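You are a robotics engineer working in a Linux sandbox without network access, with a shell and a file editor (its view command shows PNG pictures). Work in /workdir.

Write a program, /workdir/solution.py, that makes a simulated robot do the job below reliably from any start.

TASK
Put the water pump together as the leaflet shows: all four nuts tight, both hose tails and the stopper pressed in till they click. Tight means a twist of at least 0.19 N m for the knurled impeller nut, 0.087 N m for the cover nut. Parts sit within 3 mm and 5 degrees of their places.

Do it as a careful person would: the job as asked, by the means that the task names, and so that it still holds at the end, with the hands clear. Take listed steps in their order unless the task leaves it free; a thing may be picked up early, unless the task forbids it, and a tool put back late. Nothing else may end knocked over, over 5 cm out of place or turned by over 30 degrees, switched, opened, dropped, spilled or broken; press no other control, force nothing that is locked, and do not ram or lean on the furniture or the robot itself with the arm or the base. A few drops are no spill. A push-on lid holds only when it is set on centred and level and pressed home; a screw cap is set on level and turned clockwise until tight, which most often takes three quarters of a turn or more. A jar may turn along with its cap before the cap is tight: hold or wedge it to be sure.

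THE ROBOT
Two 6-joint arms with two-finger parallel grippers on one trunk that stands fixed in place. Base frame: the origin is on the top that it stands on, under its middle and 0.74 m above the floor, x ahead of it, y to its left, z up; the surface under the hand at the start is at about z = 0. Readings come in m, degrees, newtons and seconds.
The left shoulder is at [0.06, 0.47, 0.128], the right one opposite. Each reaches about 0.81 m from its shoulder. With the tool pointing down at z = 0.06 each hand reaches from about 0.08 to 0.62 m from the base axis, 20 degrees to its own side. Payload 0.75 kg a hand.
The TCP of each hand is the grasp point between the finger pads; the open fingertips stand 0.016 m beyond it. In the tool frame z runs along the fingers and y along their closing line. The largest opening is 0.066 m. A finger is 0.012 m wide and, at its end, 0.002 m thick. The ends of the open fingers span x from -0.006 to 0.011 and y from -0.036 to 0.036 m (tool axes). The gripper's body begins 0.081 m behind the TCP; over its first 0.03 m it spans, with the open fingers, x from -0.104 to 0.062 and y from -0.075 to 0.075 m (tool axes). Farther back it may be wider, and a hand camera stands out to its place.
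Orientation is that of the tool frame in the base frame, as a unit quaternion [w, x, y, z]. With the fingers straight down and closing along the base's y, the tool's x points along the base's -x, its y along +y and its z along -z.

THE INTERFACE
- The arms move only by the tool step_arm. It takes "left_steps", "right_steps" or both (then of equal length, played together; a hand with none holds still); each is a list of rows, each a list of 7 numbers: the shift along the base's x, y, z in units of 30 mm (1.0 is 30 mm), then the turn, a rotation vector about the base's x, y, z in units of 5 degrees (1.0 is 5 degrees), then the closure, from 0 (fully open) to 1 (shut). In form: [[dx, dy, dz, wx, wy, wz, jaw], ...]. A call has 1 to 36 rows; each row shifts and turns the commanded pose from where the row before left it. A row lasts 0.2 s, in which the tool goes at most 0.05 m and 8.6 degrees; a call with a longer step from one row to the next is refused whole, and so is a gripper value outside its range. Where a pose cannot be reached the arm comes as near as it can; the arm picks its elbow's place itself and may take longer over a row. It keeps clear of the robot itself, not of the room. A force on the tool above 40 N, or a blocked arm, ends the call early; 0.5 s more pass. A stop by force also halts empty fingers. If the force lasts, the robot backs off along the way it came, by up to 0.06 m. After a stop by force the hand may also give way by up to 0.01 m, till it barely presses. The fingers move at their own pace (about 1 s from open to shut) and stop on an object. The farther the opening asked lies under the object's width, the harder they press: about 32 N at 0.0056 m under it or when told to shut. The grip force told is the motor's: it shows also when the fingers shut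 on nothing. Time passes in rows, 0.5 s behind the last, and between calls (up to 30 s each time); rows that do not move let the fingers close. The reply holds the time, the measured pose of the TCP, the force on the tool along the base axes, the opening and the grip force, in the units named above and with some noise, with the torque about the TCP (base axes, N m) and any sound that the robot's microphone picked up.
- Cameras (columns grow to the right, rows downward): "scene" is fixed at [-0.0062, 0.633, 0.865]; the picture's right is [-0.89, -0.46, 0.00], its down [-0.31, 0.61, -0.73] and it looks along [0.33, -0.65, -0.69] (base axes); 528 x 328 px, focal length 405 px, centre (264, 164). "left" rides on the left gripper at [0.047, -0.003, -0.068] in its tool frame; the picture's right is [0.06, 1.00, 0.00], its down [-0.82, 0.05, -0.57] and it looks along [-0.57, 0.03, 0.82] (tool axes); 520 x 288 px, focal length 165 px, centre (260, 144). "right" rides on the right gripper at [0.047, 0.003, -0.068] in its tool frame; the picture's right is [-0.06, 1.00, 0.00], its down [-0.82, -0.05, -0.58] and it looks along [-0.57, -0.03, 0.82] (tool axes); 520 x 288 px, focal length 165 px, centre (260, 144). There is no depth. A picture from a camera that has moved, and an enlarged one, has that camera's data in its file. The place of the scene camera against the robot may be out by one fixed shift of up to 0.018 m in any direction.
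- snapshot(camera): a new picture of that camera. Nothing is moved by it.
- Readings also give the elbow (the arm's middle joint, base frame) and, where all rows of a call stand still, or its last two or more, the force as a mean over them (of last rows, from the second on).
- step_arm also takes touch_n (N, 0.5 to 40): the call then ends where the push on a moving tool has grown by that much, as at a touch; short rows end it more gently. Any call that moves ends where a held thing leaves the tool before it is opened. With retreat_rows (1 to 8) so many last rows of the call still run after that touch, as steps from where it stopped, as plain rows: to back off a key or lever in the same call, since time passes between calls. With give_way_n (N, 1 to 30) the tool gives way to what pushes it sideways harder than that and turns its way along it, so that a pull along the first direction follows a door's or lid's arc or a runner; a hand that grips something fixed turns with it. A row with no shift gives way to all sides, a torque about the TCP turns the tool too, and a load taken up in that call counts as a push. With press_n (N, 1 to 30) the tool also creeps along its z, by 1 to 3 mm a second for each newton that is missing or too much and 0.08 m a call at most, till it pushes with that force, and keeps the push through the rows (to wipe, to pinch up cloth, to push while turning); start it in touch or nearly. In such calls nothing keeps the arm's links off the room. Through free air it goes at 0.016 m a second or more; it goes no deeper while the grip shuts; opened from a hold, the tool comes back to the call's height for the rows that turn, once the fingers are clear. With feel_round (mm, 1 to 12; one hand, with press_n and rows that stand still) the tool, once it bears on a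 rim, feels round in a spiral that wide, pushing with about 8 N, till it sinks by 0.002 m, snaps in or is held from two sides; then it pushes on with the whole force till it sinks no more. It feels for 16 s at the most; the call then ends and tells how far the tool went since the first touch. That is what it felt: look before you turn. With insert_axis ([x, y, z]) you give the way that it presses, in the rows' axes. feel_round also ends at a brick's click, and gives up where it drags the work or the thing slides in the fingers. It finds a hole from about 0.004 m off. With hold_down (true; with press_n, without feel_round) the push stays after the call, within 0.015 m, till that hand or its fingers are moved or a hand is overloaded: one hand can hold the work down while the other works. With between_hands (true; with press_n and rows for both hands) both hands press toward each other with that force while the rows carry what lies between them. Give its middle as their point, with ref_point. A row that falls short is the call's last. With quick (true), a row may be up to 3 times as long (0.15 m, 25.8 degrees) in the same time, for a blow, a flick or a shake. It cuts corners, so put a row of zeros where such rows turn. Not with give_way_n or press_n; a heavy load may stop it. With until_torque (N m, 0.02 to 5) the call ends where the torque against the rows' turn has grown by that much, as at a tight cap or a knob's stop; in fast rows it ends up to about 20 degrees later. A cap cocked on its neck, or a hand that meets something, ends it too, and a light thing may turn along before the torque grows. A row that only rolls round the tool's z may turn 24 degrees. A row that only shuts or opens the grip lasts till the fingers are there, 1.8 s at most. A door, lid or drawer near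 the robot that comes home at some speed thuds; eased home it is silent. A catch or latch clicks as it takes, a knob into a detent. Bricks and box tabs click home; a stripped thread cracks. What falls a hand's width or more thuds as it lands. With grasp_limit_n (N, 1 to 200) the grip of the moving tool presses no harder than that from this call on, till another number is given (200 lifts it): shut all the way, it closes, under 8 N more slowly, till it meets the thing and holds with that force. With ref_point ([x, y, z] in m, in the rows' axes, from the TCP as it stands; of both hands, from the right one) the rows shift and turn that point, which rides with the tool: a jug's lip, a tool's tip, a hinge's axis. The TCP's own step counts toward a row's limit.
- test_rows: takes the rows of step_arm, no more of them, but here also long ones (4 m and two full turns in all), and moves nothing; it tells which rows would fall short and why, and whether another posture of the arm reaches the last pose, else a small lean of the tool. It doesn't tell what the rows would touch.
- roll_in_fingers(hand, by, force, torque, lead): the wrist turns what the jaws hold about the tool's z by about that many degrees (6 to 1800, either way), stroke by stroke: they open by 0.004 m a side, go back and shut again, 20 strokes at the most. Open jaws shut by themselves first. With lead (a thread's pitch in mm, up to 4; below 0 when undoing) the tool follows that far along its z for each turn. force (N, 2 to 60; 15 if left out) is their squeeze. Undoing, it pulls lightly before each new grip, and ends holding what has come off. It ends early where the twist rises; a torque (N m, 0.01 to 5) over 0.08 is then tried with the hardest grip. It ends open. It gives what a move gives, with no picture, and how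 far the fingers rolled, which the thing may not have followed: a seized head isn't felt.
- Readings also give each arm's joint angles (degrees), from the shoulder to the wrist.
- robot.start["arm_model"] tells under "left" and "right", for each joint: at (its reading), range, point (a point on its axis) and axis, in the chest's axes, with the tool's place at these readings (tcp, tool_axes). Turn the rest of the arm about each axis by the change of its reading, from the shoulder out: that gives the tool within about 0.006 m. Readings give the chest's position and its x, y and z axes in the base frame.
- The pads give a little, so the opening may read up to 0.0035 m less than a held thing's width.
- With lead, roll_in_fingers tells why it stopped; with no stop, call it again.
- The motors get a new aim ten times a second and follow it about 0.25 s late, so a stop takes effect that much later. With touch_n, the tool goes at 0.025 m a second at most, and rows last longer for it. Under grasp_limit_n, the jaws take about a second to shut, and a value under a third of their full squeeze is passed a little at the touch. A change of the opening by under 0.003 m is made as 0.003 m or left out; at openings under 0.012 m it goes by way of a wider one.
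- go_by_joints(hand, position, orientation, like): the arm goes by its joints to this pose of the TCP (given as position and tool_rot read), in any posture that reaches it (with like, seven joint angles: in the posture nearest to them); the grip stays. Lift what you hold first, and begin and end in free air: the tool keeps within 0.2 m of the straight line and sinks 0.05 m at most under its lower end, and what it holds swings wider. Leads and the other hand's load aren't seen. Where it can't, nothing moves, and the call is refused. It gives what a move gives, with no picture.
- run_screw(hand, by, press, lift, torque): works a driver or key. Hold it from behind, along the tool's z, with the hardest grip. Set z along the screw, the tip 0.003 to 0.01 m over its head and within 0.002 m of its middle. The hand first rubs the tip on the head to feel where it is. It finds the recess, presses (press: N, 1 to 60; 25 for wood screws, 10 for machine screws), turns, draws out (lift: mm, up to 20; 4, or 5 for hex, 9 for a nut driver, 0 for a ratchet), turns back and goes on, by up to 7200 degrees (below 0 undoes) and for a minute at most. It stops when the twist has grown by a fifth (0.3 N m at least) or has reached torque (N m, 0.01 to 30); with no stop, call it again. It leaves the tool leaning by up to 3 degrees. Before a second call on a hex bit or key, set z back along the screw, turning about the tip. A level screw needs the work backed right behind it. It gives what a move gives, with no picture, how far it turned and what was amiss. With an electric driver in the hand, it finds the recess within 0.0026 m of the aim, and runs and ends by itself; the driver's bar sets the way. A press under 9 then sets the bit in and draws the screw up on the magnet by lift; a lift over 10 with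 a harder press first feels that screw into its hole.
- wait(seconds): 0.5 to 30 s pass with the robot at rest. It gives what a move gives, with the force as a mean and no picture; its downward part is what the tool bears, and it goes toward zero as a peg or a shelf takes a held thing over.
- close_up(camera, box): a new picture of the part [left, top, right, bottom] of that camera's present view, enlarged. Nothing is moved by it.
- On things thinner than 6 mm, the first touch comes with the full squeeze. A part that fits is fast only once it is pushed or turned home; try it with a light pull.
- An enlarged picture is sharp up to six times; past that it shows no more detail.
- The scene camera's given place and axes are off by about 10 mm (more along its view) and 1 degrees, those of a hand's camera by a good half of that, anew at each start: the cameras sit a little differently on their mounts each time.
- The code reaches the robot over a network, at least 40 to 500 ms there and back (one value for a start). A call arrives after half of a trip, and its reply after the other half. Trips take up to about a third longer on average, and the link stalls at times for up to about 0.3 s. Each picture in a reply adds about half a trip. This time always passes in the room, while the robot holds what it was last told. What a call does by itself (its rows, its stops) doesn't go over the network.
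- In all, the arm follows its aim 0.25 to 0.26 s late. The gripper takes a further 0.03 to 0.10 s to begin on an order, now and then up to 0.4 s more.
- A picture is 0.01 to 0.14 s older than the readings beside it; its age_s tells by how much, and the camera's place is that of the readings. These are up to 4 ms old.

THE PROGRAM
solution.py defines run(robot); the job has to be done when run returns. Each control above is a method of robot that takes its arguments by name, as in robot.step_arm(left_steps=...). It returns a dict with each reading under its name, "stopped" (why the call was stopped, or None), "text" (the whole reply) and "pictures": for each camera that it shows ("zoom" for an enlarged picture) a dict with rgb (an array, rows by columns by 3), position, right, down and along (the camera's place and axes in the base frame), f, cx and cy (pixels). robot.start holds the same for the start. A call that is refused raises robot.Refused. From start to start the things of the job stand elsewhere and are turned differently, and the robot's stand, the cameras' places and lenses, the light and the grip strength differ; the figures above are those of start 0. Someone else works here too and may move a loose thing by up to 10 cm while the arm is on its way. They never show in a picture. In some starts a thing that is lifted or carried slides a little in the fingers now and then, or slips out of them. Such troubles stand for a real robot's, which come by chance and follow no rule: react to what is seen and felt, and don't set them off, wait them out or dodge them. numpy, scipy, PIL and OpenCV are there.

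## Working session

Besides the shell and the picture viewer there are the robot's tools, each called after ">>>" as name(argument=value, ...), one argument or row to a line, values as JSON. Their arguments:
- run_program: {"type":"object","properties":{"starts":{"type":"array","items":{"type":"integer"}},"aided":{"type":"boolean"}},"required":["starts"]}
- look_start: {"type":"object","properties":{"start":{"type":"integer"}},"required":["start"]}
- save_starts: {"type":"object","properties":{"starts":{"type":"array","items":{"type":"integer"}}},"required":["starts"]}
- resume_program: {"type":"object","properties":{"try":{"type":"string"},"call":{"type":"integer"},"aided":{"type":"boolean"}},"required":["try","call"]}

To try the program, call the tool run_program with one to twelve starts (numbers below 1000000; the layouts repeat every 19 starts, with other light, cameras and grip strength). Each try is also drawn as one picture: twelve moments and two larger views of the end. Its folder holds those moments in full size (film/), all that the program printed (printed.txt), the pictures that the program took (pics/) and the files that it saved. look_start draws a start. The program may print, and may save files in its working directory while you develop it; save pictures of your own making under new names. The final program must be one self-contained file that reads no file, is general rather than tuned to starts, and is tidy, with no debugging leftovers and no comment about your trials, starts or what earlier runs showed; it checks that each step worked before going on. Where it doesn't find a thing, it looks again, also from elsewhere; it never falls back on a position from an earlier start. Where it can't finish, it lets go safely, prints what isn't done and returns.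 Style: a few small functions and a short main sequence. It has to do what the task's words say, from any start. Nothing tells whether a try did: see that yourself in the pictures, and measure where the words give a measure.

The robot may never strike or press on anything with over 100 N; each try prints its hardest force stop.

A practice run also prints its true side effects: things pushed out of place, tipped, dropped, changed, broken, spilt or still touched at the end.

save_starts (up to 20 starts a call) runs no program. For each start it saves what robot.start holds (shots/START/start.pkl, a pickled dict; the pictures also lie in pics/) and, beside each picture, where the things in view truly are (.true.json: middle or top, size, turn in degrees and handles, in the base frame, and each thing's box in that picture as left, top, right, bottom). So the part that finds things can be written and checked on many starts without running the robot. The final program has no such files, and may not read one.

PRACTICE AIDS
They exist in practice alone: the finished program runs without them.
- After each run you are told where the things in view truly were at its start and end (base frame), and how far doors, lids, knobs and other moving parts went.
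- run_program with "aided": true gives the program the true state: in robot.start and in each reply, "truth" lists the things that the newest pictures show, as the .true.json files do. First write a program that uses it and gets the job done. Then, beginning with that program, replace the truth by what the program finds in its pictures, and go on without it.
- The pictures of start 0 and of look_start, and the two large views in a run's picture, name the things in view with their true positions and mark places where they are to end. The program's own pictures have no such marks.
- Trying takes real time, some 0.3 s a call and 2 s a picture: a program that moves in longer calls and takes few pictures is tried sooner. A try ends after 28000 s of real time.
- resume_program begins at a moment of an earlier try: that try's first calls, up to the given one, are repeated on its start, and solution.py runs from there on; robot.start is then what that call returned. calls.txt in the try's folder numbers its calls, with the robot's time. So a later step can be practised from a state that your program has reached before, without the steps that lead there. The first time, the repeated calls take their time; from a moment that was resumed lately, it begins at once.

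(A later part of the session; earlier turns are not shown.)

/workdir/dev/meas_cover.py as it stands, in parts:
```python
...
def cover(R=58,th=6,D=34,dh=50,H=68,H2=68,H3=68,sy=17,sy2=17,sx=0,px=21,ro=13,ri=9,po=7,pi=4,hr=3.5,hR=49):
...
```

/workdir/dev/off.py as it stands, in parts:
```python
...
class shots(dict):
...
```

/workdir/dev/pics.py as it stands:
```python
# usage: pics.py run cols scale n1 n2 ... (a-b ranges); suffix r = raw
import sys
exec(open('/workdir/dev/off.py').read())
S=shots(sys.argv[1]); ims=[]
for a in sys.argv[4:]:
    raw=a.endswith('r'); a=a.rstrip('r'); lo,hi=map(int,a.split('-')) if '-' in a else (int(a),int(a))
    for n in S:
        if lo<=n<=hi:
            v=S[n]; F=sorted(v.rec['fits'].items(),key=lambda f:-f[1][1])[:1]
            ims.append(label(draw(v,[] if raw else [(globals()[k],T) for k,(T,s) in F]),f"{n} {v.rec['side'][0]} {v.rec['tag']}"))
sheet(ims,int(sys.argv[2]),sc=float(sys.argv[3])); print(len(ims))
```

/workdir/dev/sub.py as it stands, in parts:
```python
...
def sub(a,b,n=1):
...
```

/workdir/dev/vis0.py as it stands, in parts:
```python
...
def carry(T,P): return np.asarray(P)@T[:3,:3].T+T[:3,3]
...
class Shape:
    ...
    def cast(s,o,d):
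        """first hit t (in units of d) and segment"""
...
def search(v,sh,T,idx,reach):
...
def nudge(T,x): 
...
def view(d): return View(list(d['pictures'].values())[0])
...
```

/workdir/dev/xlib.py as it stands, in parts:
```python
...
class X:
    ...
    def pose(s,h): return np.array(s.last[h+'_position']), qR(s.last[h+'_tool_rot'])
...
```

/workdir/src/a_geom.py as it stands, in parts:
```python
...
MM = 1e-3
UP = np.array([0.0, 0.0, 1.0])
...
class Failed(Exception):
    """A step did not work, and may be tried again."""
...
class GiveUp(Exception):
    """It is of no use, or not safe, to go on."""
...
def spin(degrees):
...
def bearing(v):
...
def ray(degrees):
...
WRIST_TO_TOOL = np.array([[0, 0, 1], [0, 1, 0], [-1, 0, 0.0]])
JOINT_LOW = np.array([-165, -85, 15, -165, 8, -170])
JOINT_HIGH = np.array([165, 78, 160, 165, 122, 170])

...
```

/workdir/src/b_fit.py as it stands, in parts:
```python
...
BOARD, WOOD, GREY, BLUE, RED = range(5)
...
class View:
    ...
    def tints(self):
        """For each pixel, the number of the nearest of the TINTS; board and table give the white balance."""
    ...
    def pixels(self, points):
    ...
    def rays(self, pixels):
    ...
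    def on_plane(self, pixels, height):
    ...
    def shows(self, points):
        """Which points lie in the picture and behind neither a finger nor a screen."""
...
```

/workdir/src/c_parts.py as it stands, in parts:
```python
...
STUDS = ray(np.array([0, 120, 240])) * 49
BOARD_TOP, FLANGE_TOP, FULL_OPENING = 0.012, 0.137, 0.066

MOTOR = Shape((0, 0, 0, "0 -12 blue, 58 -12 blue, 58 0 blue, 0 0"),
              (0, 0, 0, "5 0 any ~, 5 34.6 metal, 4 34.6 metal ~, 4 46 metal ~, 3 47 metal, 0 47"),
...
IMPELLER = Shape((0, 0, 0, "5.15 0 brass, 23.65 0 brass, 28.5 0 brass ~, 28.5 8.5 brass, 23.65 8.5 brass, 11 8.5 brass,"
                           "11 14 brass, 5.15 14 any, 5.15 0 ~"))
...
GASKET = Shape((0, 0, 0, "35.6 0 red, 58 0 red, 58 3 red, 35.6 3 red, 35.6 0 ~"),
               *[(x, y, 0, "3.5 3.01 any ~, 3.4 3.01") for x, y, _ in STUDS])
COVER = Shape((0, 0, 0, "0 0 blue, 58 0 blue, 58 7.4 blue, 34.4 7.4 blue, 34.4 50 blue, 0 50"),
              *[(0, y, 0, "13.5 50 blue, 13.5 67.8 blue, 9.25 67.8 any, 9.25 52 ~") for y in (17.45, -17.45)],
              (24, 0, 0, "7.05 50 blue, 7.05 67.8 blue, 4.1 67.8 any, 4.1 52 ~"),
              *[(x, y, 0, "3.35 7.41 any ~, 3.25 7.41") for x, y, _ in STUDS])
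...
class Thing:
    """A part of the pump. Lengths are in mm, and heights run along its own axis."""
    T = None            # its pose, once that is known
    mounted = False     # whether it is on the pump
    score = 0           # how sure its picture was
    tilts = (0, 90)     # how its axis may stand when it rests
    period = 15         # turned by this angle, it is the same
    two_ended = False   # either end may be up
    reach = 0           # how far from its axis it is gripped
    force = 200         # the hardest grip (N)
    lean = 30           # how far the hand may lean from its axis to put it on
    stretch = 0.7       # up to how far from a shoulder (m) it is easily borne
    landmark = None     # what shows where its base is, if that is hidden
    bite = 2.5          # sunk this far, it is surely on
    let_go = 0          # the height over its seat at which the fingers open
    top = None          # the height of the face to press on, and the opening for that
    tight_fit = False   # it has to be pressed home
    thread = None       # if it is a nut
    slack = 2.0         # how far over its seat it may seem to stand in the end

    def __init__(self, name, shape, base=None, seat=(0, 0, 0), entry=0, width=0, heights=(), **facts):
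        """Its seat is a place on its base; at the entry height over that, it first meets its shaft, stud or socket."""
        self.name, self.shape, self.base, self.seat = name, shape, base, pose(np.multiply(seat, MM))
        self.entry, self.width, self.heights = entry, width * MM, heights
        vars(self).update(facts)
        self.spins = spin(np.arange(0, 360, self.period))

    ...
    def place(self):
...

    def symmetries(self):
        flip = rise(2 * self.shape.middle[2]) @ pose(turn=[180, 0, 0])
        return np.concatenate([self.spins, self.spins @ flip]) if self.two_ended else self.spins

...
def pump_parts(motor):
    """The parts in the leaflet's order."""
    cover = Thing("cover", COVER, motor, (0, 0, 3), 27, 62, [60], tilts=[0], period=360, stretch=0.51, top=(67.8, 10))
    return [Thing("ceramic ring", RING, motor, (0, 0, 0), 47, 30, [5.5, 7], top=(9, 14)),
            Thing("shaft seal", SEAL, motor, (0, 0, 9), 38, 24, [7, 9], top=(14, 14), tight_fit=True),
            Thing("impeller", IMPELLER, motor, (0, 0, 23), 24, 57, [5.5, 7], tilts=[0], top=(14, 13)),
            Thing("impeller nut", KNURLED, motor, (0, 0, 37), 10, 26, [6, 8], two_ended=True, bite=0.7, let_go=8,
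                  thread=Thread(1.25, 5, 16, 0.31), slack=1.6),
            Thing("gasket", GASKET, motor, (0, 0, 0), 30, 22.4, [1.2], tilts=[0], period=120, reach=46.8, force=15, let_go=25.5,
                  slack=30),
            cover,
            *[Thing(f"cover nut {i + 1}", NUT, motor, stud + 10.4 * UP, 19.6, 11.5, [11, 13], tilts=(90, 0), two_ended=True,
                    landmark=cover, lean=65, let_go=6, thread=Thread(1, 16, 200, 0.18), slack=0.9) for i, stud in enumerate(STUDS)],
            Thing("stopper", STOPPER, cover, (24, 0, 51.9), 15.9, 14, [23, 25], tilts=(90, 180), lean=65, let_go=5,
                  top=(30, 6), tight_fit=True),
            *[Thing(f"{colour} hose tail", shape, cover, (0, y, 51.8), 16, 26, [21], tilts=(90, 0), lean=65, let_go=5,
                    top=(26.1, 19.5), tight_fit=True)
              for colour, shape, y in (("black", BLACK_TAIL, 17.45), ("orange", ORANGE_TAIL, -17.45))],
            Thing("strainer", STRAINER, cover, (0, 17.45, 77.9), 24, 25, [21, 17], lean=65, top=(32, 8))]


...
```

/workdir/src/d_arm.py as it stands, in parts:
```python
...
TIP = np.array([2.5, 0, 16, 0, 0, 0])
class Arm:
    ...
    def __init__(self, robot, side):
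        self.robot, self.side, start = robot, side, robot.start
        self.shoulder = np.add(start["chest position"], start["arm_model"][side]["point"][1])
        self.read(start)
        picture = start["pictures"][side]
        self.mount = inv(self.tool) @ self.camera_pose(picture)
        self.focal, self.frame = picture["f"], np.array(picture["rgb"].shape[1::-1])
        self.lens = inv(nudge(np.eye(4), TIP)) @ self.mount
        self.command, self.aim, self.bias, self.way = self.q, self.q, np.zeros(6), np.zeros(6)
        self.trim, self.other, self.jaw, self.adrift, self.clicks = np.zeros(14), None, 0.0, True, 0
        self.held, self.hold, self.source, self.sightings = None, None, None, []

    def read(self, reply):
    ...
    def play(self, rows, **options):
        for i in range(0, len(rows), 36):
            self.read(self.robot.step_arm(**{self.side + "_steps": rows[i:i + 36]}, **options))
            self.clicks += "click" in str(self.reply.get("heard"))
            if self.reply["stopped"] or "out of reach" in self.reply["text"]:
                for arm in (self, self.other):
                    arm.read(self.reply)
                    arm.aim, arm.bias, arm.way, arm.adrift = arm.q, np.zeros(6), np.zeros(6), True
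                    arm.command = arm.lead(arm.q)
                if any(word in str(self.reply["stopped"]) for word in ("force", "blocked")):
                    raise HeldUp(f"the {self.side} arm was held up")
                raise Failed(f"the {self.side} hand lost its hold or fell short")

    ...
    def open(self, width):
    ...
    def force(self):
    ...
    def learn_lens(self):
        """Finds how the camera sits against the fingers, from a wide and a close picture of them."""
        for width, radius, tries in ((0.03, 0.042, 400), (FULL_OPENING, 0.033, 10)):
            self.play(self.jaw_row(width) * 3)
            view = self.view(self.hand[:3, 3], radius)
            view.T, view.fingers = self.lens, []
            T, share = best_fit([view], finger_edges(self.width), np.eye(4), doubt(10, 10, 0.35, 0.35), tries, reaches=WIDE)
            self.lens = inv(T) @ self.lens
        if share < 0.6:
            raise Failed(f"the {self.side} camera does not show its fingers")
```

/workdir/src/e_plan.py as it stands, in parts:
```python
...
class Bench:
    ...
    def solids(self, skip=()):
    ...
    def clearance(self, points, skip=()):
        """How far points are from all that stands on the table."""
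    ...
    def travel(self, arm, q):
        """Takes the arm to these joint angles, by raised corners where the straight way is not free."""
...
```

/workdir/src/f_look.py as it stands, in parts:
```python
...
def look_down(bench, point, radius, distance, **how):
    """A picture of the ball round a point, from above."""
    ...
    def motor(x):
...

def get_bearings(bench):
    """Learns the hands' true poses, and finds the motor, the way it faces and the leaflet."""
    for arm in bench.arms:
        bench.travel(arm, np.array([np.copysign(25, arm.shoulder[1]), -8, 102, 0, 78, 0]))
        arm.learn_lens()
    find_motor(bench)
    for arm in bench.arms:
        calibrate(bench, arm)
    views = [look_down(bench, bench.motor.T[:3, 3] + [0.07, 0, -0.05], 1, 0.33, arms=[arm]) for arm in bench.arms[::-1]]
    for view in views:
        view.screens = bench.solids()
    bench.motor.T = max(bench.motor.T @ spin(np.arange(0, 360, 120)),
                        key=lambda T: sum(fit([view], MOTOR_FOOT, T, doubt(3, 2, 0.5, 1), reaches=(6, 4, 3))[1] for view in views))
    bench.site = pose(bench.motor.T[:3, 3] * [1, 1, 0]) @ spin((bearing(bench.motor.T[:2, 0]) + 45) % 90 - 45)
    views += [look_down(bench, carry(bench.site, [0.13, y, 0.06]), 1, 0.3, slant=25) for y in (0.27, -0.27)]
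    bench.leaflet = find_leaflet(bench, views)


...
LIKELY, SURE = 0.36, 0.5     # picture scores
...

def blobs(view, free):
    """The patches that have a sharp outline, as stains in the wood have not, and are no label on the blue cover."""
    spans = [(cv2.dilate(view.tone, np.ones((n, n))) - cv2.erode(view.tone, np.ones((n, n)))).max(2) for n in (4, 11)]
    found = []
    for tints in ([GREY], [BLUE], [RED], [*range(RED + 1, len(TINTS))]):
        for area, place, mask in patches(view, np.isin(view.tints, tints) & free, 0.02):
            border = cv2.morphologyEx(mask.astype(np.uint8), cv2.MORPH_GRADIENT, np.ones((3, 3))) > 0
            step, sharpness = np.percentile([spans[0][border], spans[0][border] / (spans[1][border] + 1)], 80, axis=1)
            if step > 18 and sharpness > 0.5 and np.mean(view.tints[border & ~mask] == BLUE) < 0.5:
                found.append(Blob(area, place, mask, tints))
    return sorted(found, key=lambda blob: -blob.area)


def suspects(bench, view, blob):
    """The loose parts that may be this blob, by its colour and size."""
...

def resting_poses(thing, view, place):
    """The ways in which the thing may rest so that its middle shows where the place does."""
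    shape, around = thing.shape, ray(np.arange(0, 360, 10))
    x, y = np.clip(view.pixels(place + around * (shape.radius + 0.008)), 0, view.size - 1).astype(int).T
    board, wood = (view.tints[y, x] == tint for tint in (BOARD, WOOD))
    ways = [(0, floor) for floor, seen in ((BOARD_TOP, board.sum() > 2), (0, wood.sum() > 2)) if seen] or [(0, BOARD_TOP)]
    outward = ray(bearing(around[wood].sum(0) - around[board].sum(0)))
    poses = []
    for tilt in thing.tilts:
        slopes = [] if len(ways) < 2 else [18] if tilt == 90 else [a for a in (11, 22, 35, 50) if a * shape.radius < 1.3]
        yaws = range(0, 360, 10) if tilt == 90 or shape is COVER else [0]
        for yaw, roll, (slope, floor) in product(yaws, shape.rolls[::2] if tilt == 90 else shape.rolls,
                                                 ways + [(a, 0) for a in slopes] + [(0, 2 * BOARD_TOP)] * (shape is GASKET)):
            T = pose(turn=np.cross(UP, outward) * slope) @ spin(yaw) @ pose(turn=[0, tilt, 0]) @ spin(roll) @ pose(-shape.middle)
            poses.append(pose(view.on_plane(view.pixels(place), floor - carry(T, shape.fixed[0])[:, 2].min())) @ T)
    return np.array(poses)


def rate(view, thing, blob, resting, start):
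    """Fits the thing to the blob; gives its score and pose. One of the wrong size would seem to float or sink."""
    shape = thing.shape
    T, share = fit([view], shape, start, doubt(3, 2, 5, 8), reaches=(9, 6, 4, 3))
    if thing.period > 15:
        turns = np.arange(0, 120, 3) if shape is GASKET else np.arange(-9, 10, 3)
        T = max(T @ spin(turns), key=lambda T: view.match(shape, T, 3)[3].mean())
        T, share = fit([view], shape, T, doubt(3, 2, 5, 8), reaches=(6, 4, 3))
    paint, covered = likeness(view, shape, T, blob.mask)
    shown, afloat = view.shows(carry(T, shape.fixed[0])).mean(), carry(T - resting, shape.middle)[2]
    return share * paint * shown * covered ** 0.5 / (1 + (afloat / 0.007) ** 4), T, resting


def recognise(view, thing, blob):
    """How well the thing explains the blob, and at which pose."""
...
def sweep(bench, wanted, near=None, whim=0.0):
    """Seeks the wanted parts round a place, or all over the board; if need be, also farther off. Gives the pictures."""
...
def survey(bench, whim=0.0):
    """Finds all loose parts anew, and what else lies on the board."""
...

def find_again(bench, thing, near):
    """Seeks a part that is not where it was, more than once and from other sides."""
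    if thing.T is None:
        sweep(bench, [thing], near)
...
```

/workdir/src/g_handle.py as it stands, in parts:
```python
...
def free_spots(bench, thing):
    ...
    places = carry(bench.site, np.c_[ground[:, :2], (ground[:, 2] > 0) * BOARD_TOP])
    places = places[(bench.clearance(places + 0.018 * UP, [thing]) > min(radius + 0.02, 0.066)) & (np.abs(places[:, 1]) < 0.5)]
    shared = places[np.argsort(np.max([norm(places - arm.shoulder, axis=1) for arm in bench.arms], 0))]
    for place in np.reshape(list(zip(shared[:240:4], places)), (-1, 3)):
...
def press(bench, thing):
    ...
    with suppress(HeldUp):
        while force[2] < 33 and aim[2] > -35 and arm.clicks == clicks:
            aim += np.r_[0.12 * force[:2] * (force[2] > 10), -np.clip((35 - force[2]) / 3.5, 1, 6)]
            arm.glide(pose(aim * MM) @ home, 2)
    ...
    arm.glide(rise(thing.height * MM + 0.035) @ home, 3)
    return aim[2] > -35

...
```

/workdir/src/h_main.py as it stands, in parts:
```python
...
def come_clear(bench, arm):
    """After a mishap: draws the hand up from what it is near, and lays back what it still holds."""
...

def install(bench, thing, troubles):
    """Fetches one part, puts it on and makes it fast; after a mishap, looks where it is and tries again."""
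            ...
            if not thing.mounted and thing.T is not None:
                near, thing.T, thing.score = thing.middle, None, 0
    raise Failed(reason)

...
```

```bash
cd /workdir; W=150 dev/tr 61 292 570 'no place|arrive|touch_down|line_up|release|sight . (cover|motor) [0-9]' | cut -c1-330; W=150 dev/tr 64 540 560 'no place|arrive|touch_down|line_up|release'; python3 dev/pics.py 70 4 0.55 271-310
```

```text
 292 see_on_seat l cover 0.78 [-0.1 1 0.2 0 0] true[-6 -4 0] tilt 0/0
 292 CK 7 t 624.1 real 1020
 292 #### cover nut 2
 292 plan cover nut 2 0 right lean 44/45 tip [0 0 11] open 24
 292 pick cover nut 2
 297 sight r cover nut 2 24 0.01 [-1.3 -2 -0.2 21.6 -21] true[69 -17 1] tilt 90/88
 298 sight r cover nut 2 72 0.01 [1.4 -3 -1.4 9.6 -10.6] true[67 -15 2] tilt 90/88
 298 !! locate Failed('the cover nut 2 is not where it should be')
 298 come_clear l
 300 come_clear r
 302 sweep [344.6 -181.4 16.3]
 305 examine [308.5 -245.1] 104 2 0
 307 recognise impeller nut [307.9 -247] 135 2 0.43 [307.5 -242.4 25] true[-9 557 -7] tilt 0/89
 307 recognise cover nut 3 [307.9 -247] 135 2 0.60 [308 -247 16] true[-7 -3 1] tilt 90/90
 307 plan cover nut 2 0.333 right lean 45/45 tip [0 0 11] open 24
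 307 pick cover nut 2
 311 sight r cover nut 2 24 0.72 [-1.2 1.6 0 0.1 0.7] true[-6 -5 1] tilt 90/90
 313 sight r cover nut 2 24 0.75 [0.1 -0.2 0.2 -0.3 0.5] true[-6 -4 1] tilt 90/90
 317 shut r 200 10.5
 319 sight r cover nut 2 24 0.68 [0 -0.2 0.3 0.6 -0.9] true[-5 -5 1] tilt 90/89
 319 put_on r cover nut 2
 323 sight r cover nut 2 24 0.81 [-0.2 0 1.1 0.1 -0.4] true[-6 -3 1] tilt 0/0
 335 sight r cover nut 2 24 0.75 [0 0 -0.1 0.1 0] true[-5 -4 1] tilt 1/0
 335 probe r cover nut 2 [0 0 0] True [0.1 0.1 -3.9 -0.6 0] F[-2 -5.2 0.9]
 340 secure cover nut 2
 340 inspect cover nut 2
 346 see_on_seat l cover nut 2 0.85 [0.5 -0.5 6 -0.3 -0.1] true[-5 -3 1] tilt 0/0
 346 screw cover nut 2
 346 stroke_plan cover nut 2 left lean 15 stroke 48
 352 see_on_seat l cover nut 2 0.82 [0.4 -0.2 5.9 -0.4 -0.1] true[-5 -4 1] tilt 0/0
 401 tighten l cover nut 2 48
 444 = True 15 19 11 10 -2 -2 14 12 12 3 2 -8 10 15 9 12 5 -3 19 15 14 12 12 6 14 16 16 14 10 8 4 26 19 19 12 7 -1 15 21 19 17 10 -4
 445 = True z 226 211 177 177 177 177 177 177 178 176 177 177 177 178 178 178 177 176 177 177 177 177 177 177 177 177 177 177 177 177 177 177
 445 inspect cover nut 2
 450 see_on_seat l cover nut 2 0.81 [0.5 0 0.1 0 0.4] true[-5 -3 1] tilt 0/0
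 450 CK 8 t 994.9 real 1959
 450 #### cover nut 3
 450 plan cover nut 3 0 right lean 28/60 tip [-1.7 0 10] open 24
 450 pick cover nut 3
 456 sight r cover nut 3 24 0.66 [0.7 -0.6 -0.1 -1.4 -1] true[-7 -3 1] tilt 90/90
 458 sight r cover nut 3 24 0.78 [0.4 -0.1 -0.2 -0.6 0.1] true[-7 -3 1] tilt 90/90
 461 shut r 200 10.3
 463 sight r cover nut 3 24 0.71 [0.2 1.3 0.4 -1.2 1.4] true[-7 -3 1] tilt 90/90
 463 put_on r cover nut 3
 467 sight r cover nut 3 24 0.84 [0 -0.1 0.5 0.6 0.3] true[-6 -4 0] tilt 179/0
 477 sight r cover nut 3 24 0.78 [0 0 -0.1 -0.3 0] true[-6 -4 1] tilt 178/1
 477 probe r cover nut 3 [0 0 0] True [-0.1 0 -5.3 -0.9 0.5] F[-5.2 -3.9 0]
 482 secure cover nut 3
 482 inspect cover nut 3
 487 see_on_seat r cover nut 3 0.84 [0.2 0.3 6.2 0.5 -0.2] true[-6 -3 1] tilt 180/0
 487 screw cover nut 3
 487 stroke_plan cover nut 3 right lean 15 stroke 48
 494 see_on_seat r cover nut 3 0.75 [0.3 0.6 6.3 0.5 -0.4] true[-6 -3 0] tilt 180/0
 545 tighten r cover nut 3 48
 562 = True 8 -1 -8 20 19 18 9 3 -4 20 24 2 3 -5 19 21 -4
 563 = True z 205 210 174 174 174 174 174 174 174 174 174 174 174 174 175 175 174 174 174 174 174 174 174 174 214
 563 inspect cover nut 3
 568 see_on_seat r cover nut 3 0.84 [0.3 0 0.1 0.2 0.1] true[-6 -4 0] tilt 180/0
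 568 CK 9 t 1299.2 real 2726
 568 #### stopper
 568 plan stopper 0 right lean 33/60 tip [0 0 23] open 26
 568 pick stopper
 541 SKIPPED
 541 come_clear l
 543 come_clear r
 545 CK 8 t 1246.6 real 1979
 545 #### cover nut 3
 545 plan cover nut 3 0 right lean 22/15 tip [0 0 13] open 20 RELAY [404 -402 5.1]
 545 pick cover nut 3
 547 TEXT right hand out of reach, approached as far as the arm can: row 14 (row 14: joint 6 at its end (1 is at the shoulder); short by 0.01 m and 5.
 547 !! play Failed('the right hand lost its hold or fell short')
 547 come_clear l
 549 come_clear r
 551 sweep [83.2 -101.1 3.4]
 555 examine [85.8 -102.4] 149 2 0
 557 recognise cover nut 3 [85.1 -102.2] 114 2 0.64 [82.6 -101.5 4.6] true[6 0 0] tilt 90/91
 557 plan cover nut 3 0.333 right lean 22/15 tip [0 0 13] open 20 RELAY [471 -284.4 17.1]
 557 pick cover nut 3
17
```

View /tmp/v.png

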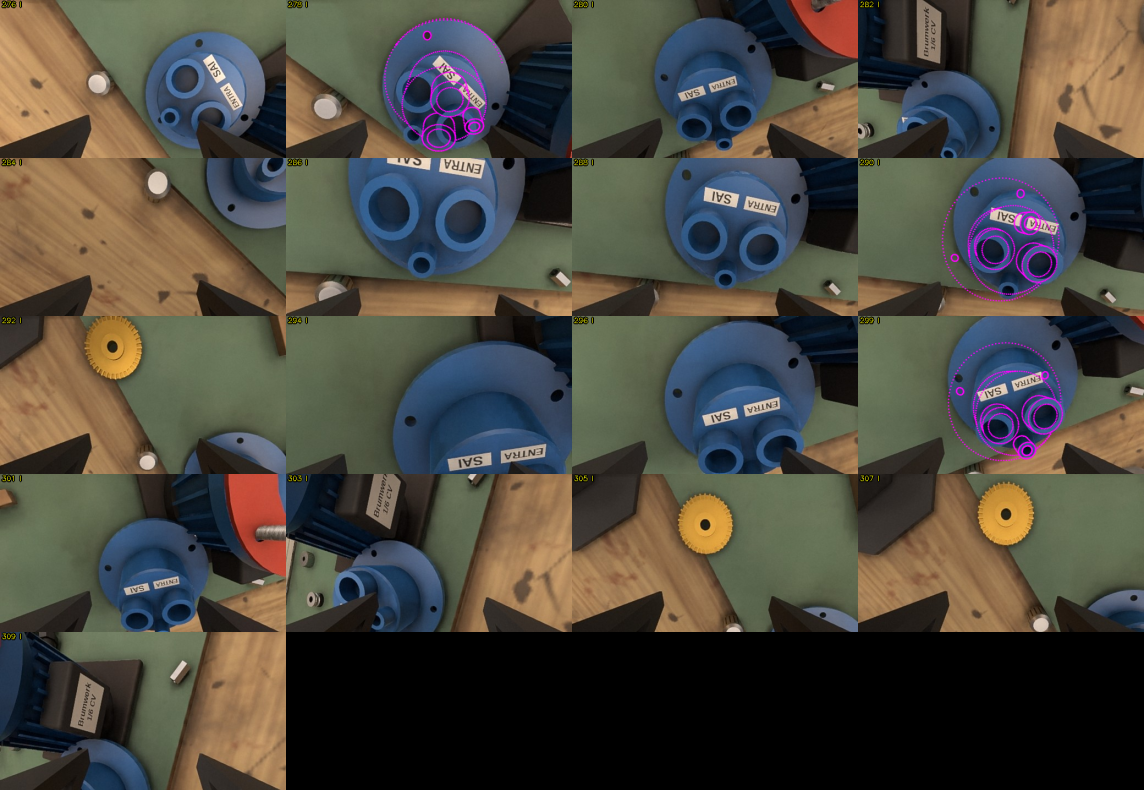

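```bash
cd /workdir; W=130 dev/tr 044_start39 925 945 'no place'; cat > /tmp/y.py <<'E'
import glob,re,numpy as np
for d in sorted(glob.glob('/workdir/runs/04[346]_*')):
    held=None; ph=''; out=[]
    for l in open(d+'/trace.txt'):
        w=l.split()
        if len(w)<2: continue
        if w[1]=='pick': nm=' '.join(w[2:]); held=None
        if w[1]=='shut': held=nm; ph='lift'
        if w[1]=='line_up' and ph=='x': ph='travel'
        if w[1] in('release','come_clear'): held=None
        if w[1]=='sight' and held and f' {held} 24' in l:
            g=np.array(re.search(r'\[(.*?)\]',l).group(1).split(),float)
            if ph in('lift','travel') and (np.linalg.norm(g[:3])>(3 if ph=='lift' else 1.5) or np.linalg.norm(g[3:])>(7 if ph=='lift' else 3)): out.append(f'{w[0]} {held} {ph} {g}')
            ph='x' if ph=='lift' else 'p'
    if out: print(d[-11:],'; '.join(out)[:420].replace('  ',' '))
E
python3 /tmp/y.py
```

```text
 933 arrive r 0.3 1.8 [-1.4 1.3 -4 0.3 0.9] x25
 937 touch_down r 8.03 195.4/0 192.8/0 192.5/1 188.5/-2
 938 sight r cover nut 1 24 0.91 [0 0 0.4 0.3 0] true[0 1 0] tilt 1/1
 938 probe r cover nut 1 [-0.4 1.4 0] True [1 0.6 -5.7 -1 0.3] F[-10.1 -10.4 -1.6]
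 939 release r
 941 TEXT heard: thud ['heard', 'stops so far']
 942 secure cover nut 1
 942 inspect cover nut 1
 945 sight l cover 24 0.84 [-0.1 -0.1 -0.5 -0.1 0.3] true[0 1 0] tilt 0/0
/043_start4 766 impeller travel [-0.1 1.5 1.4 -0.4 -0.7]
044_start41 571 cover nut 1 lift [-0.3 0.3 0.7 59.2 -5.7]
044_start45 977 cover travel [-1. -0. -5.7 0.  0.7]; 1020 cover nut 1 lift [ 0.1 -1.5  1.2 -18.5 23.1]; 1391 cover nut 2 lift [-2.4 1.  0.3 18. 52. ]
044_start47 636 cover nut 1 lift [ 4.  -2.2  0.4 -29.3 -6.8]
044_start48 278 shaft seal travel [-0.6 -0.4 0.1 -1.7 2.6]; 602 gasket travel [ 0.5 1.9 -3.4 1.  1.1]
046_start59 375 orange hose tail lift [ 0.2  1.  -0.3 -12.5  1. ]; 454 strainer travel [ 0.1 0.7 -2.9 0.3 -0.2]
046_start60 273 cover travel [ 1.8 0.2 -3.5 0.2 -1.8]; 423 black hose tail lift [-0.2 -0.2 0.2 2.3 14.4]; 477 orange hose tail lift [ 1.  0.2 -0.2 -1.7 12.8]
046_start62 311 cover travel [ 3.9 -0.2 -0.5 -0.2 -3.9]; 408 black hose tail lift [-0.2 0.3 -0.  5. 10.8]; 475 orange hose tail lift [ 0.1 0.4 -0.5 20.1 4.2]
046_start64 293 cover nut 2 lift [ 0.4 -0.1 0.5 9.6 27.8]; 572 cover nut 3 lift [ 1.2  0.3  0.3 -13.5 -27.6]; 794 black hose tail lift [ 0.2 0.  0.5 8.6 13.7]; 814 black hose tail lift [ 0.9 0.1 0.3 0.7 20.4]
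046_start73 315 cover travel [ 5.8 -0.2 -0.3 -0.2 -5.5]; 790 orange hose tail lift [ 0.1  0.2 -0.4  6.2 -33.3]
```

```bash
cd /workdir; cp -r src /workdir/dev/src_046; grep -l snap runs/04[34]_*/trace.txt; cat dev/sub.py; cat > /tmp/e.py <<'E'
exec(open('dev/sub.py').read())
sub('''self.clicks += "click" in str(self.reply.get("heard"))''','''self.clicks += any(sound in str(self.reply.get("heard")) for sound in ("click", "snap"))''')
sub('''            step, sharpness = np.percentile([spans[0][border], spans[0][border] / (spans[1][border] + 1)], 80, axis=1)
            if step > 18 and sharpness > 0.5 and np.mean(view.tints[border & ~mask] == BLUE) < 0.5:''',
'''            near, far = spans[0][border], spans[1][border]
            step, contrast, sharpness = np.percentile([near, far, near / (far + 1)], 80, axis=1)
            if step > 18 and (sharpness > 0.5 or contrast > 80) and np.mean(view.tints[border & ~mask] == BLUE) < 0.5:''')
sub('''    places = places[(bench.clearance(places + 0.018 * UP, [thing]) > min(radius + 0.02, 0.066)) & (np.abs(places[:, 1]) < 0.5)]
''','''    places = places[(places[:, 0] > 0.11) & (np.abs(places[:, 1]) < 0.5)]
    places = places[bench.clearance(places + 0.018 * UP, [thing]) > min(radius + 0.02, 0.066)]
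''')
sub('''JOINT_LOW = np.array([-165, -85, 15, -165, 8, -170])
JOINT_HIGH = np.array([165, 78, 160, 165, 122, 170])''','''JOINT_LOW = np.array([-165, -85, 15, -165, 8, -168])
JOINT_HIGH = np.array([165, 78, 160, 165, 122, 168])''')
sub('''27, 62, [60], tilts=[0]''','''27, 62, [57.5, 60], tilts=[0]''')
sub('''while force[2] < 33 and aim[2] > -35 and arm.clicks == clicks:
            aim += np.r_[0.12 * force[:2] * (force[2] > 10), -np.clip((35 - force[2]) / 3.5, 1, 6)]''',
'''while force[2] < thing.push and aim[2] > -50 and arm.clicks == clicks:
            aim += np.r_[0.12 * force[:2] * (force[2] > 10), -np.clip((thing.push + 2 - force[2]) / 3.5, 1.5, 6)]''')
sub('''return aim[2] > -35''','''return aim[2] > -50 or arm.clicks > clicks''')
sub('''    tight_fit = False   # it has to be pressed home
''','''    tight_fit = False   # it has to be pressed home
    push = 31           # the force (N, as read) at which pressing ends if nothing clicks
''')
sub('''top=(30, 6), tight_fit=True)''','''top=(30, 6), tight_fit=True, push=38)''')
sub('''top=(26.1, 19.5), tight_fit=True)''','''top=(26.1, 19.5), tight_fit=True, push=38)''')
E
python3 /tmp/e.py; cat dev/plantest.py; for s in 39 40 41 43 45 47; do W=150 dev/tr 044_start$s 0 700 | grep -A14 'press shaft' | grep -E '^ [0-9]+ = |see_on' | cut -c1-150 | head -3; done
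```

```text
import glob
def sub(a,b,n=1):
    hits=[f for f in sorted(glob.glob('/workdir/src/*.py')) if a in open(f).read()]
    assert len(hits)==1,(hits,a[:80])
    s=open(hits[0]).read(); assert n==0 or s.count(a)==n,(s.count(a),a[:80]); open(hits[0],'w').write(s.replace(a,b))
exec(open('dev/off.py').read())
exec(open('dev/dbg.py').read().split('class Counted')[0])
class R: start=START0
TN={'ceramic ring':'ceramic seal ring','shaft seal':'sprung shaft seal','impeller':'brass impeller','impeller nut':'knurled impeller nut','gasket':'pump gasket','cover':'pump cover','cover nut':'cover nut','black hose tail':'black hose tail','orange hose tail':'orange hose tail','stopper':'priming stopper','strainer':'inlet strainer'}
TR=pickle.load(open('dev/truths.pkl','rb'))
def setup(k):
    b=Bench(R); truth=list(TR[k]); m=[t for t in truth if t['name']=='pump motor'][0]['centre']
    b.motor.T=pose([m[0],m[1],FLANGE_TOP]); b.site=pose([m[0],m[1],0]); b.board=(b.site,(0.145,0,0),(0.275,0.35,BOARD_TOP)); b.leaflet=(b.site@pose([.218,.13,BOARD_TOP],[0,24,0]),(0.1,0,0.15),(0.1,0.22,0.16))
    g=np.array(list(product(np.arange(-.128,.2,.004),np.arange(-.348,.35,.004),[1.]))); w=np.array(list(product(np.arange(.07-m[0],-.134,.004),np.arange(-.348,.35,.004),[-1.]))); b.ground=np.r_[g,w]
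    B=[(0.07+x,0.245+y,0.018,0.006) for x in(-.03,.03) for y in np.arange(-.06,.061,.006)]+[(0.17,y,0.027,0.016) for y in np.arange(-.175,-.09,.01)]+[(0.17,y,0.02,0.008) for y in np.arange(-.31,-.18,.008)]
    b.balls=np.array(B)+[m[0],m[1],0,0]
    for th in b.things:
        c=[t for t in truth if t['name']==TN[th.name.rstrip('123 ')]]
        if not c: continue
        t=c[0]; truth.remove(t)
        Rr=spin(t['yaw']+90)@pose(turn=[0,t['tilt'],0]); th.T=pose(t['centre'])@Rr@pose(-th.shape.middle)
        if 5<t['tilt']<80:
            c=np.array(t['centre'])-[m[0],m[1],0]; out=np.array([-1,0,0.]) if abs(c[0]+.13)<abs(abs(c[1])-.35) else np.array([0,np.sign(c[1]),0.])
            if t['tilt']<60: th.T=pose(t['centre'])@pose(turn=np.cross(UP,out)*t['tilt'])@spin(t['yaw']+90)@pose(-th.shape.middle)
    return b
def job(k):
    b=setup(k); s='%2d '%k
    for th in b.things:
        t0=time.time()
        if th.T is not None:
          try:
            for leg in range(4):
                a,ap,g,op,spot=plan(b,th,0); s+=f"{'E'*int(abs(g[2,1])>.7)}{'n'*int(op-th.span(g)<.01)}{'s'*int(not np.allclose(ap,g))}{a.side[0]}{angle((th.T@g)[:3,2],-UP):.0f}/{angle(((th.place if spot is None else spot)@g)[:3,2],-UP):.0f}"
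                if spot is None: break
                th.T=spot; s+='>' if th.shape is not COVER else '>%d,%d>'%tuple(spot[:2,3]*100)
          except Failed as e: s+='FAIL'
        if time.time()-t0>8: s+=f'({time.time()-t0:.0f}s)'
        s+=' | '; th.T=th.place; th.mounted=True
    print(s,flush=True)
if __name__=='__main__':
    cv2.setNumThreads(1)
    from multiprocessing import Pool
    Pool(2).map(job,[int(a) for a in sys.argv[1:]] or range(19),1)
 311 = True 230.8/2 220.0/-7 207.1/6 181.2/2 178.8/11 178.7/16 178.8/12 178.7/27 178.8/16 178.7/35 214.0/-6
 553 = True 183.2/-2 180.0/-3 182.3/0 183.2/2 181.0/-1 181.3/-2 182.4/-1 177.4/6 177.3/18 177.3/24 177.3/28 177.4/30 177.4/33 218.7/-5
 272 = True 202.8/7 200.9/8 199.3/10 197.0/13 188.8/16 182.1/16 177.0/20 177.0/25 177.0/26 177.0/30 177.0/32 177.0/32 177.0/34 239.2/-10
 489 = True 205.2/-1 214.8/2 211.9/6 186.3/3 178.0/4 183.6/3 177.5/3 176.9/7 177.0/10 176.9/13 176.9/22 176.9/18 176.9/37 209.7/-7
 392 = True 199.3/8 197.5/9 197.2/11 184.7/13 179.1/14 175.6/22 175.6/24 175.6/26 175.6/30 175.7/32 175.7/32 175.6/32 175.7/34 236.2/-9
 311 = True 195.6/-5 195.2/-5 191.8/7 188.2/10 185.0/12 180.1/13 176.3/21 176.3/25 176.3/31 176.3/32 176.4/33 176.4/32 176.4/34 231.8/-5
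```

```bash
cd /workdir; cat > /tmp/e.py <<'E'
exec(open('dev/sub.py').read())
sub('push = 31 ','push = 33 ')
sub('''    tilts = (0, 90)     # how its axis may stand when it rests
''','''    tilts = (0, 90)     # how its axis may stand when it is laid down
    fallen = False      # after a mishap, it may lie any way up and on other things
''')
sub('''    def symmetries(self):''','''    def lose(self):
        self.T, self.score, self.fallen = None, 0, True
        if self.shape is IMPELLER:
            self.tilts = Thing.tilts    # it is turned over by way of its rim

    def symmetries(self):''')
sub('47, 30, [5.5, 7], top','47, 30, [5.5, 7, 2], top')
sub('''def blobs(view, free):
    """The patches that have a sharp outline, as stains in the wood have not, and are no label on the blue cover."""''',
'''def blobs(view, free, level=0.02):
    """The patches that have a sharp outline, as stains in the wood have not, and are no label on the loose cover."""''')
sub('np.isin(view.tints, tints) & free, 0.02)','np.isin(view.tints, tints) & free, level)')
sub('''            if step > 18 and (sharpness > 0.5 or contrast > 80) and np.mean(view.tints[border & ~mask] == BLUE) < 0.5:''',
'''            label = level < FLANGE_TOP and np.mean(view.tints[border & ~mask] == BLUE) > 0.5
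            if step > 18 and (sharpness > 0.5 or contrast > 80) and not label:''')
s=open('src/f_look.py').read()
a,b=s.index('def resting_poses'),s.index('def rate(')
s=s[:a]+'''def supports(thing, view, place, lying):
    """What the thing may rest on where it shows at this place: the height of its lowest point, and how that tips it."""
    radius, around = thing.shape.radius, ray(np.arange(0, 360, 10))
    x, y = np.clip(view.pixels(place + around * (radius + 0.008)), 0, view.size - 1).astype(int).T
    board, wood = (view.tints[y, x] == tint for tint in (BOARD, WOOD))
    floors = [floor for floor, seen in ((BOARD_TOP, board), (0, wood)) if seen.sum() > 2] or [BOARD_TOP]
    slopes = [] if len(floors) < 2 else [18] if lying else [a for a in (11, 22, 35, 50) if a * radius < 1.3]
    edge = ray(bearing(around[wood].sum(0) - around[board].sum(0)) + 90)
    tips = [0 * UP] + [a * way for a in (10, 22) for way in around[::6] if thing.fallen and not lying]
    if place[2] > FLANGE_TOP:
        return list(product(PUMP_LEVELS, tips))
    return [*product(floors, tips), *[(0, a * edge) for a in slopes]] + [(2 * BOARD_TOP, 0 * UP)] * (thing.shape is GASKET or thing.fallen)


def resting_poses(thing, view, place):
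    """The ways in which the thing may rest so that its middle shows where the place does."""
    shape, poses = thing.shape, []
    for tilt in (0, 90, 180) if thing.fallen and 90 in thing.tilts else thing.tilts:
        yaws = range(0, 360, 10) if tilt == 90 or shape is COVER else [0]
        for yaw, roll, (floor, tip) in product(yaws, shape.rolls[::2] if tilt == 90 else shape.rolls, supports(thing, view, place, tilt == 90)):
            T = pose(turn=tip) @ spin(yaw) @ pose(turn=[0, tilt, 0]) @ spin(roll) @ pose(-shape.middle)
            poses.append(pose(view.on_plane(view.pixels(place), floor - carry(T, shape.fixed[0])[:, 2].min())) @ T)
    return np.array(poses)


'''+s[b:]
a=s.index('def find_again')
s=s[:a]+'''def seek_on_pump(bench, thing, whim):
    """Looks whether a part that fell has come to lie on the pump."""
    middle = bench.motor.middle
    view = look_down(bench, middle, 0.05 + thing.shape.radius, 0.2, whim=whim)
    over_pump = norm(view.on_plane(view.grid(1), middle[2]) - middle, axis=2) < 0.06 + thing.shape.radius
    view.screens = bench.solids([thing])
    for blob in blobs(view, over_pump, middle[2]):
        if thing in suspects(bench, view, blob):
            score, T = recognise(view, thing, blob)
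            if score > max(LIKELY, thing.score) and np.mean(bench.clearance(carry(T, thing.shape.fixed[0]), [thing]) > 0.003) > 0.4:
                thing.score, thing.T = score, T


def find_again(bench, thing, near):
    """Seeks a part that is not where it was, more than once and from other sides."""
    for whim in range(3):
        if thing.T is None and thing.fallen and (whim or norm((near - bench.motor.middle)[:2]) < 0.08):
            seek_on_pump(bench, thing, 2 * whim)
        if thing.T is None and not whim:
            sweep(bench, [thing], near)
        elif thing.T is None:
            survey(bench, whim)
    if thing.T is None:
        raise GiveUp(f"the {thing.name} is not to be found")
'''
open('src/f_look.py','w').write(s)
sub('''BOARD_TOP, FLANGE_TOP, FULL_OPENING = 0.012, 0.137, 0.066
''','''BOARD_TOP, FLANGE_TOP, FULL_OPENING = 0.012, 0.137, 0.066
PUMP_LEVELS = FLANGE_TOP + np.array([1, 10.4, 31, 53]) * MM     # the two flanges, the studs' tops and the cover's roof
''')
sub('''                near, thing.T, thing.score = thing.middle, None, 0
''','''                near = thing.middle
                thing.lose()
''')
sub('''    for arm in bench.arms:
        bench.travel(arm, np.array([np.copysign(25, arm.shoulder[1]), -8, 102, 0, 78, 0]))
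        arm.learn_lens()
''','''    for arm in bench.arms:
        bench.travel(arm, np.array([np.copysign(25 + 8 * attempt, arm.shoulder[1]), -8, 102, 0, 78, 0]))
        arm.trim, arm.sightings = np.zeros(14), []
        arm.learn_lens()
''')
sub('def get_bearings(bench):','def get_bearings(bench, attempt):')
sub('''        """Finds how the camera sits against the fingers, from a wide and a close picture of them."""
''','''        """Finds how the camera sits against the fingers, from a wide and a close picture of them."""
        self.lens = inv(nudge(np.eye(4), TIP)) @ self.mount
''')
sub('''        self.lens = inv(nudge(np.eye(4), TIP)) @ self.mount
        self.command''','''        self.command''')
sub('self.trim, self.other, self.jaw, self.adrift, self.clicks = np.zeros(14), None, 0.0, True, 0','self.trim, self.lens, self.other, self.jaw, self.adrift, self.clicks = np.zeros(14), None, None, 0.0, True, 0')
sub('''def install(bench, thing, troubles):''','''def prepare(bench, troubles):
    """Gets its bearings and finds the parts; after a mishap, begins anew."""
    for attempt in range(3):
        try:
            get_bearings(bench, attempt)
            return survey(bench, attempt)
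        except troubles as trouble:
            reason = trouble
            clear_both(bench, troubles)
    raise Failed(reason)


def install(bench, thing, troubles):''')
sub('''            for arm in bench.arms:
                with suppress(troubles):
                    come_clear(bench, arm)
            if slipped''','''            clear_both(bench, troubles)
            if slipped''')
sub('''def prepare(bench''','''def clear_both(bench, troubles):
    for arm in bench.arms:
        with suppress(troubles):
            come_clear(bench, arm)


def prepare(bench''')
E
python3 /tmp/e.py; export OMP_NUM_THREADS=1; cat > /tmp/x.py <<'E'
exec(open('/workdir/dev/off.py').read())
# brightness of faces of seal / strainer / ring in good fits
import collections
out=collections.defaultdict(list)
for d in sorted(glob.glob('runs/04[46]_*')):
    S=shots(d[5:])
    for n in S:
        for nm,(T,s) in S.get(n)['fits'].items():
            if nm in('SEAL','STRAINER','RING','BLACK_TAIL') and s>.72 and s>=max(f[1] for f in S.get(n)['fits'].values()):
                v=S[n]; sh=globals()[nm]
                px=v.pixels(carry(T,sh.fixed[0])); low,high=np.clip([px.min(0),px.max(0)],0,v.size-1)
                grid=np.stack(np.meshgrid(*np.linspace(low,high,40).T),-1).reshape(-1,2)
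                depth,face=sh.cast(carry(inv(T),v.T[:3,3]),v.rays(grid)@T[:3,:3]); on=np.flatnonzero(depth<np.inf); on=on[v.shows(v.T[:3,3]+v.rays(grid[on])*depth[on,None])]
                x,y=np.round(grid[on]).astype(int).T; light=v.tone[y,x].mean(1)/np.median(v.tone[::8,::8])
                if T[2,3]<.04:
                  for f in set(face[on]):
                    if (face[on]==f).sum()>100: out[nm,f,sh.paint[f]].append(np.median(light[face[on]==f]))
for k in sorted(out): print(k,len(out[k]),np.percentile(out[k],[0,10,50,90,100]))
E
python3 /tmp/x.py
```

```text
('BLACK_TAIL', np.int64(0), 'black') 2 [0.6  0.61 0.63 0.65 0.66]
('BLACK_TAIL', np.int64(2), 'black') 14 [0.68 0.71 0.73 0.75 0.77]
('BLACK_TAIL', np.int64(3), 'black') 1 [0.53 0.53 0.53 0.53 0.53]
('BLACK_TAIL', np.int64(4), 'black') 14 [0.64 0.65 0.71 0.81 0.88]
('BLACK_TAIL', np.int64(6), 'black') 4 [0.66 0.67 0.7  0.72 0.74]
('BLACK_TAIL', np.int64(8), 'black') 5 [0.68 0.68 0.69 0.72 0.73]
('BLACK_TAIL', np.int64(10), 'black') 4 [0.7  0.7  0.72 0.74 0.74]
('RING', np.int64(1), 'black') 3 [0.61 0.62 0.65 0.66 0.66]
('RING', np.int64(2), 'black') 30 [0.48 0.57 0.66 0.73 0.75]
('RING', np.int64(3), 'white') 3 [1.24 1.26 1.34 1.37 1.38]
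('RING', np.int64(4), 'white') 30 [1.2  1.33 1.5  1.55 1.56]
('RING', np.int64(5), 'any') 2 [0.45 0.45 0.46 0.48 0.48]
('SEAL', np.int64(1), 'black') 6 [0.43 0.45 0.49 0.61 0.62]
('SEAL', np.int64(3), 'any') 3 [0.9  0.93 1.04 1.15 1.18]
('SEAL', np.int64(5), 'metal') 3 [0.91 0.92 0.96 0.99 1.  ]
('SEAL', np.int64(6), 'metal') 33 [0.97 1.29 1.39 1.51 1.55]
('SEAL', np.int64(7), 'black') 16 [0.17 0.26 0.36 0.4  0.49]
('STRAINER', np.int64(2), 'metal') 14 [0.74 0.75 0.83 1.04 1.08]
('STRAINER', np.int64(3), 'metal') 18 [0.9  0.9  1.01 1.15 1.15]
('STRAINER', np.int64(4), 'metal') 17 [0.8  0.85 1.4  1.53 1.56]
```

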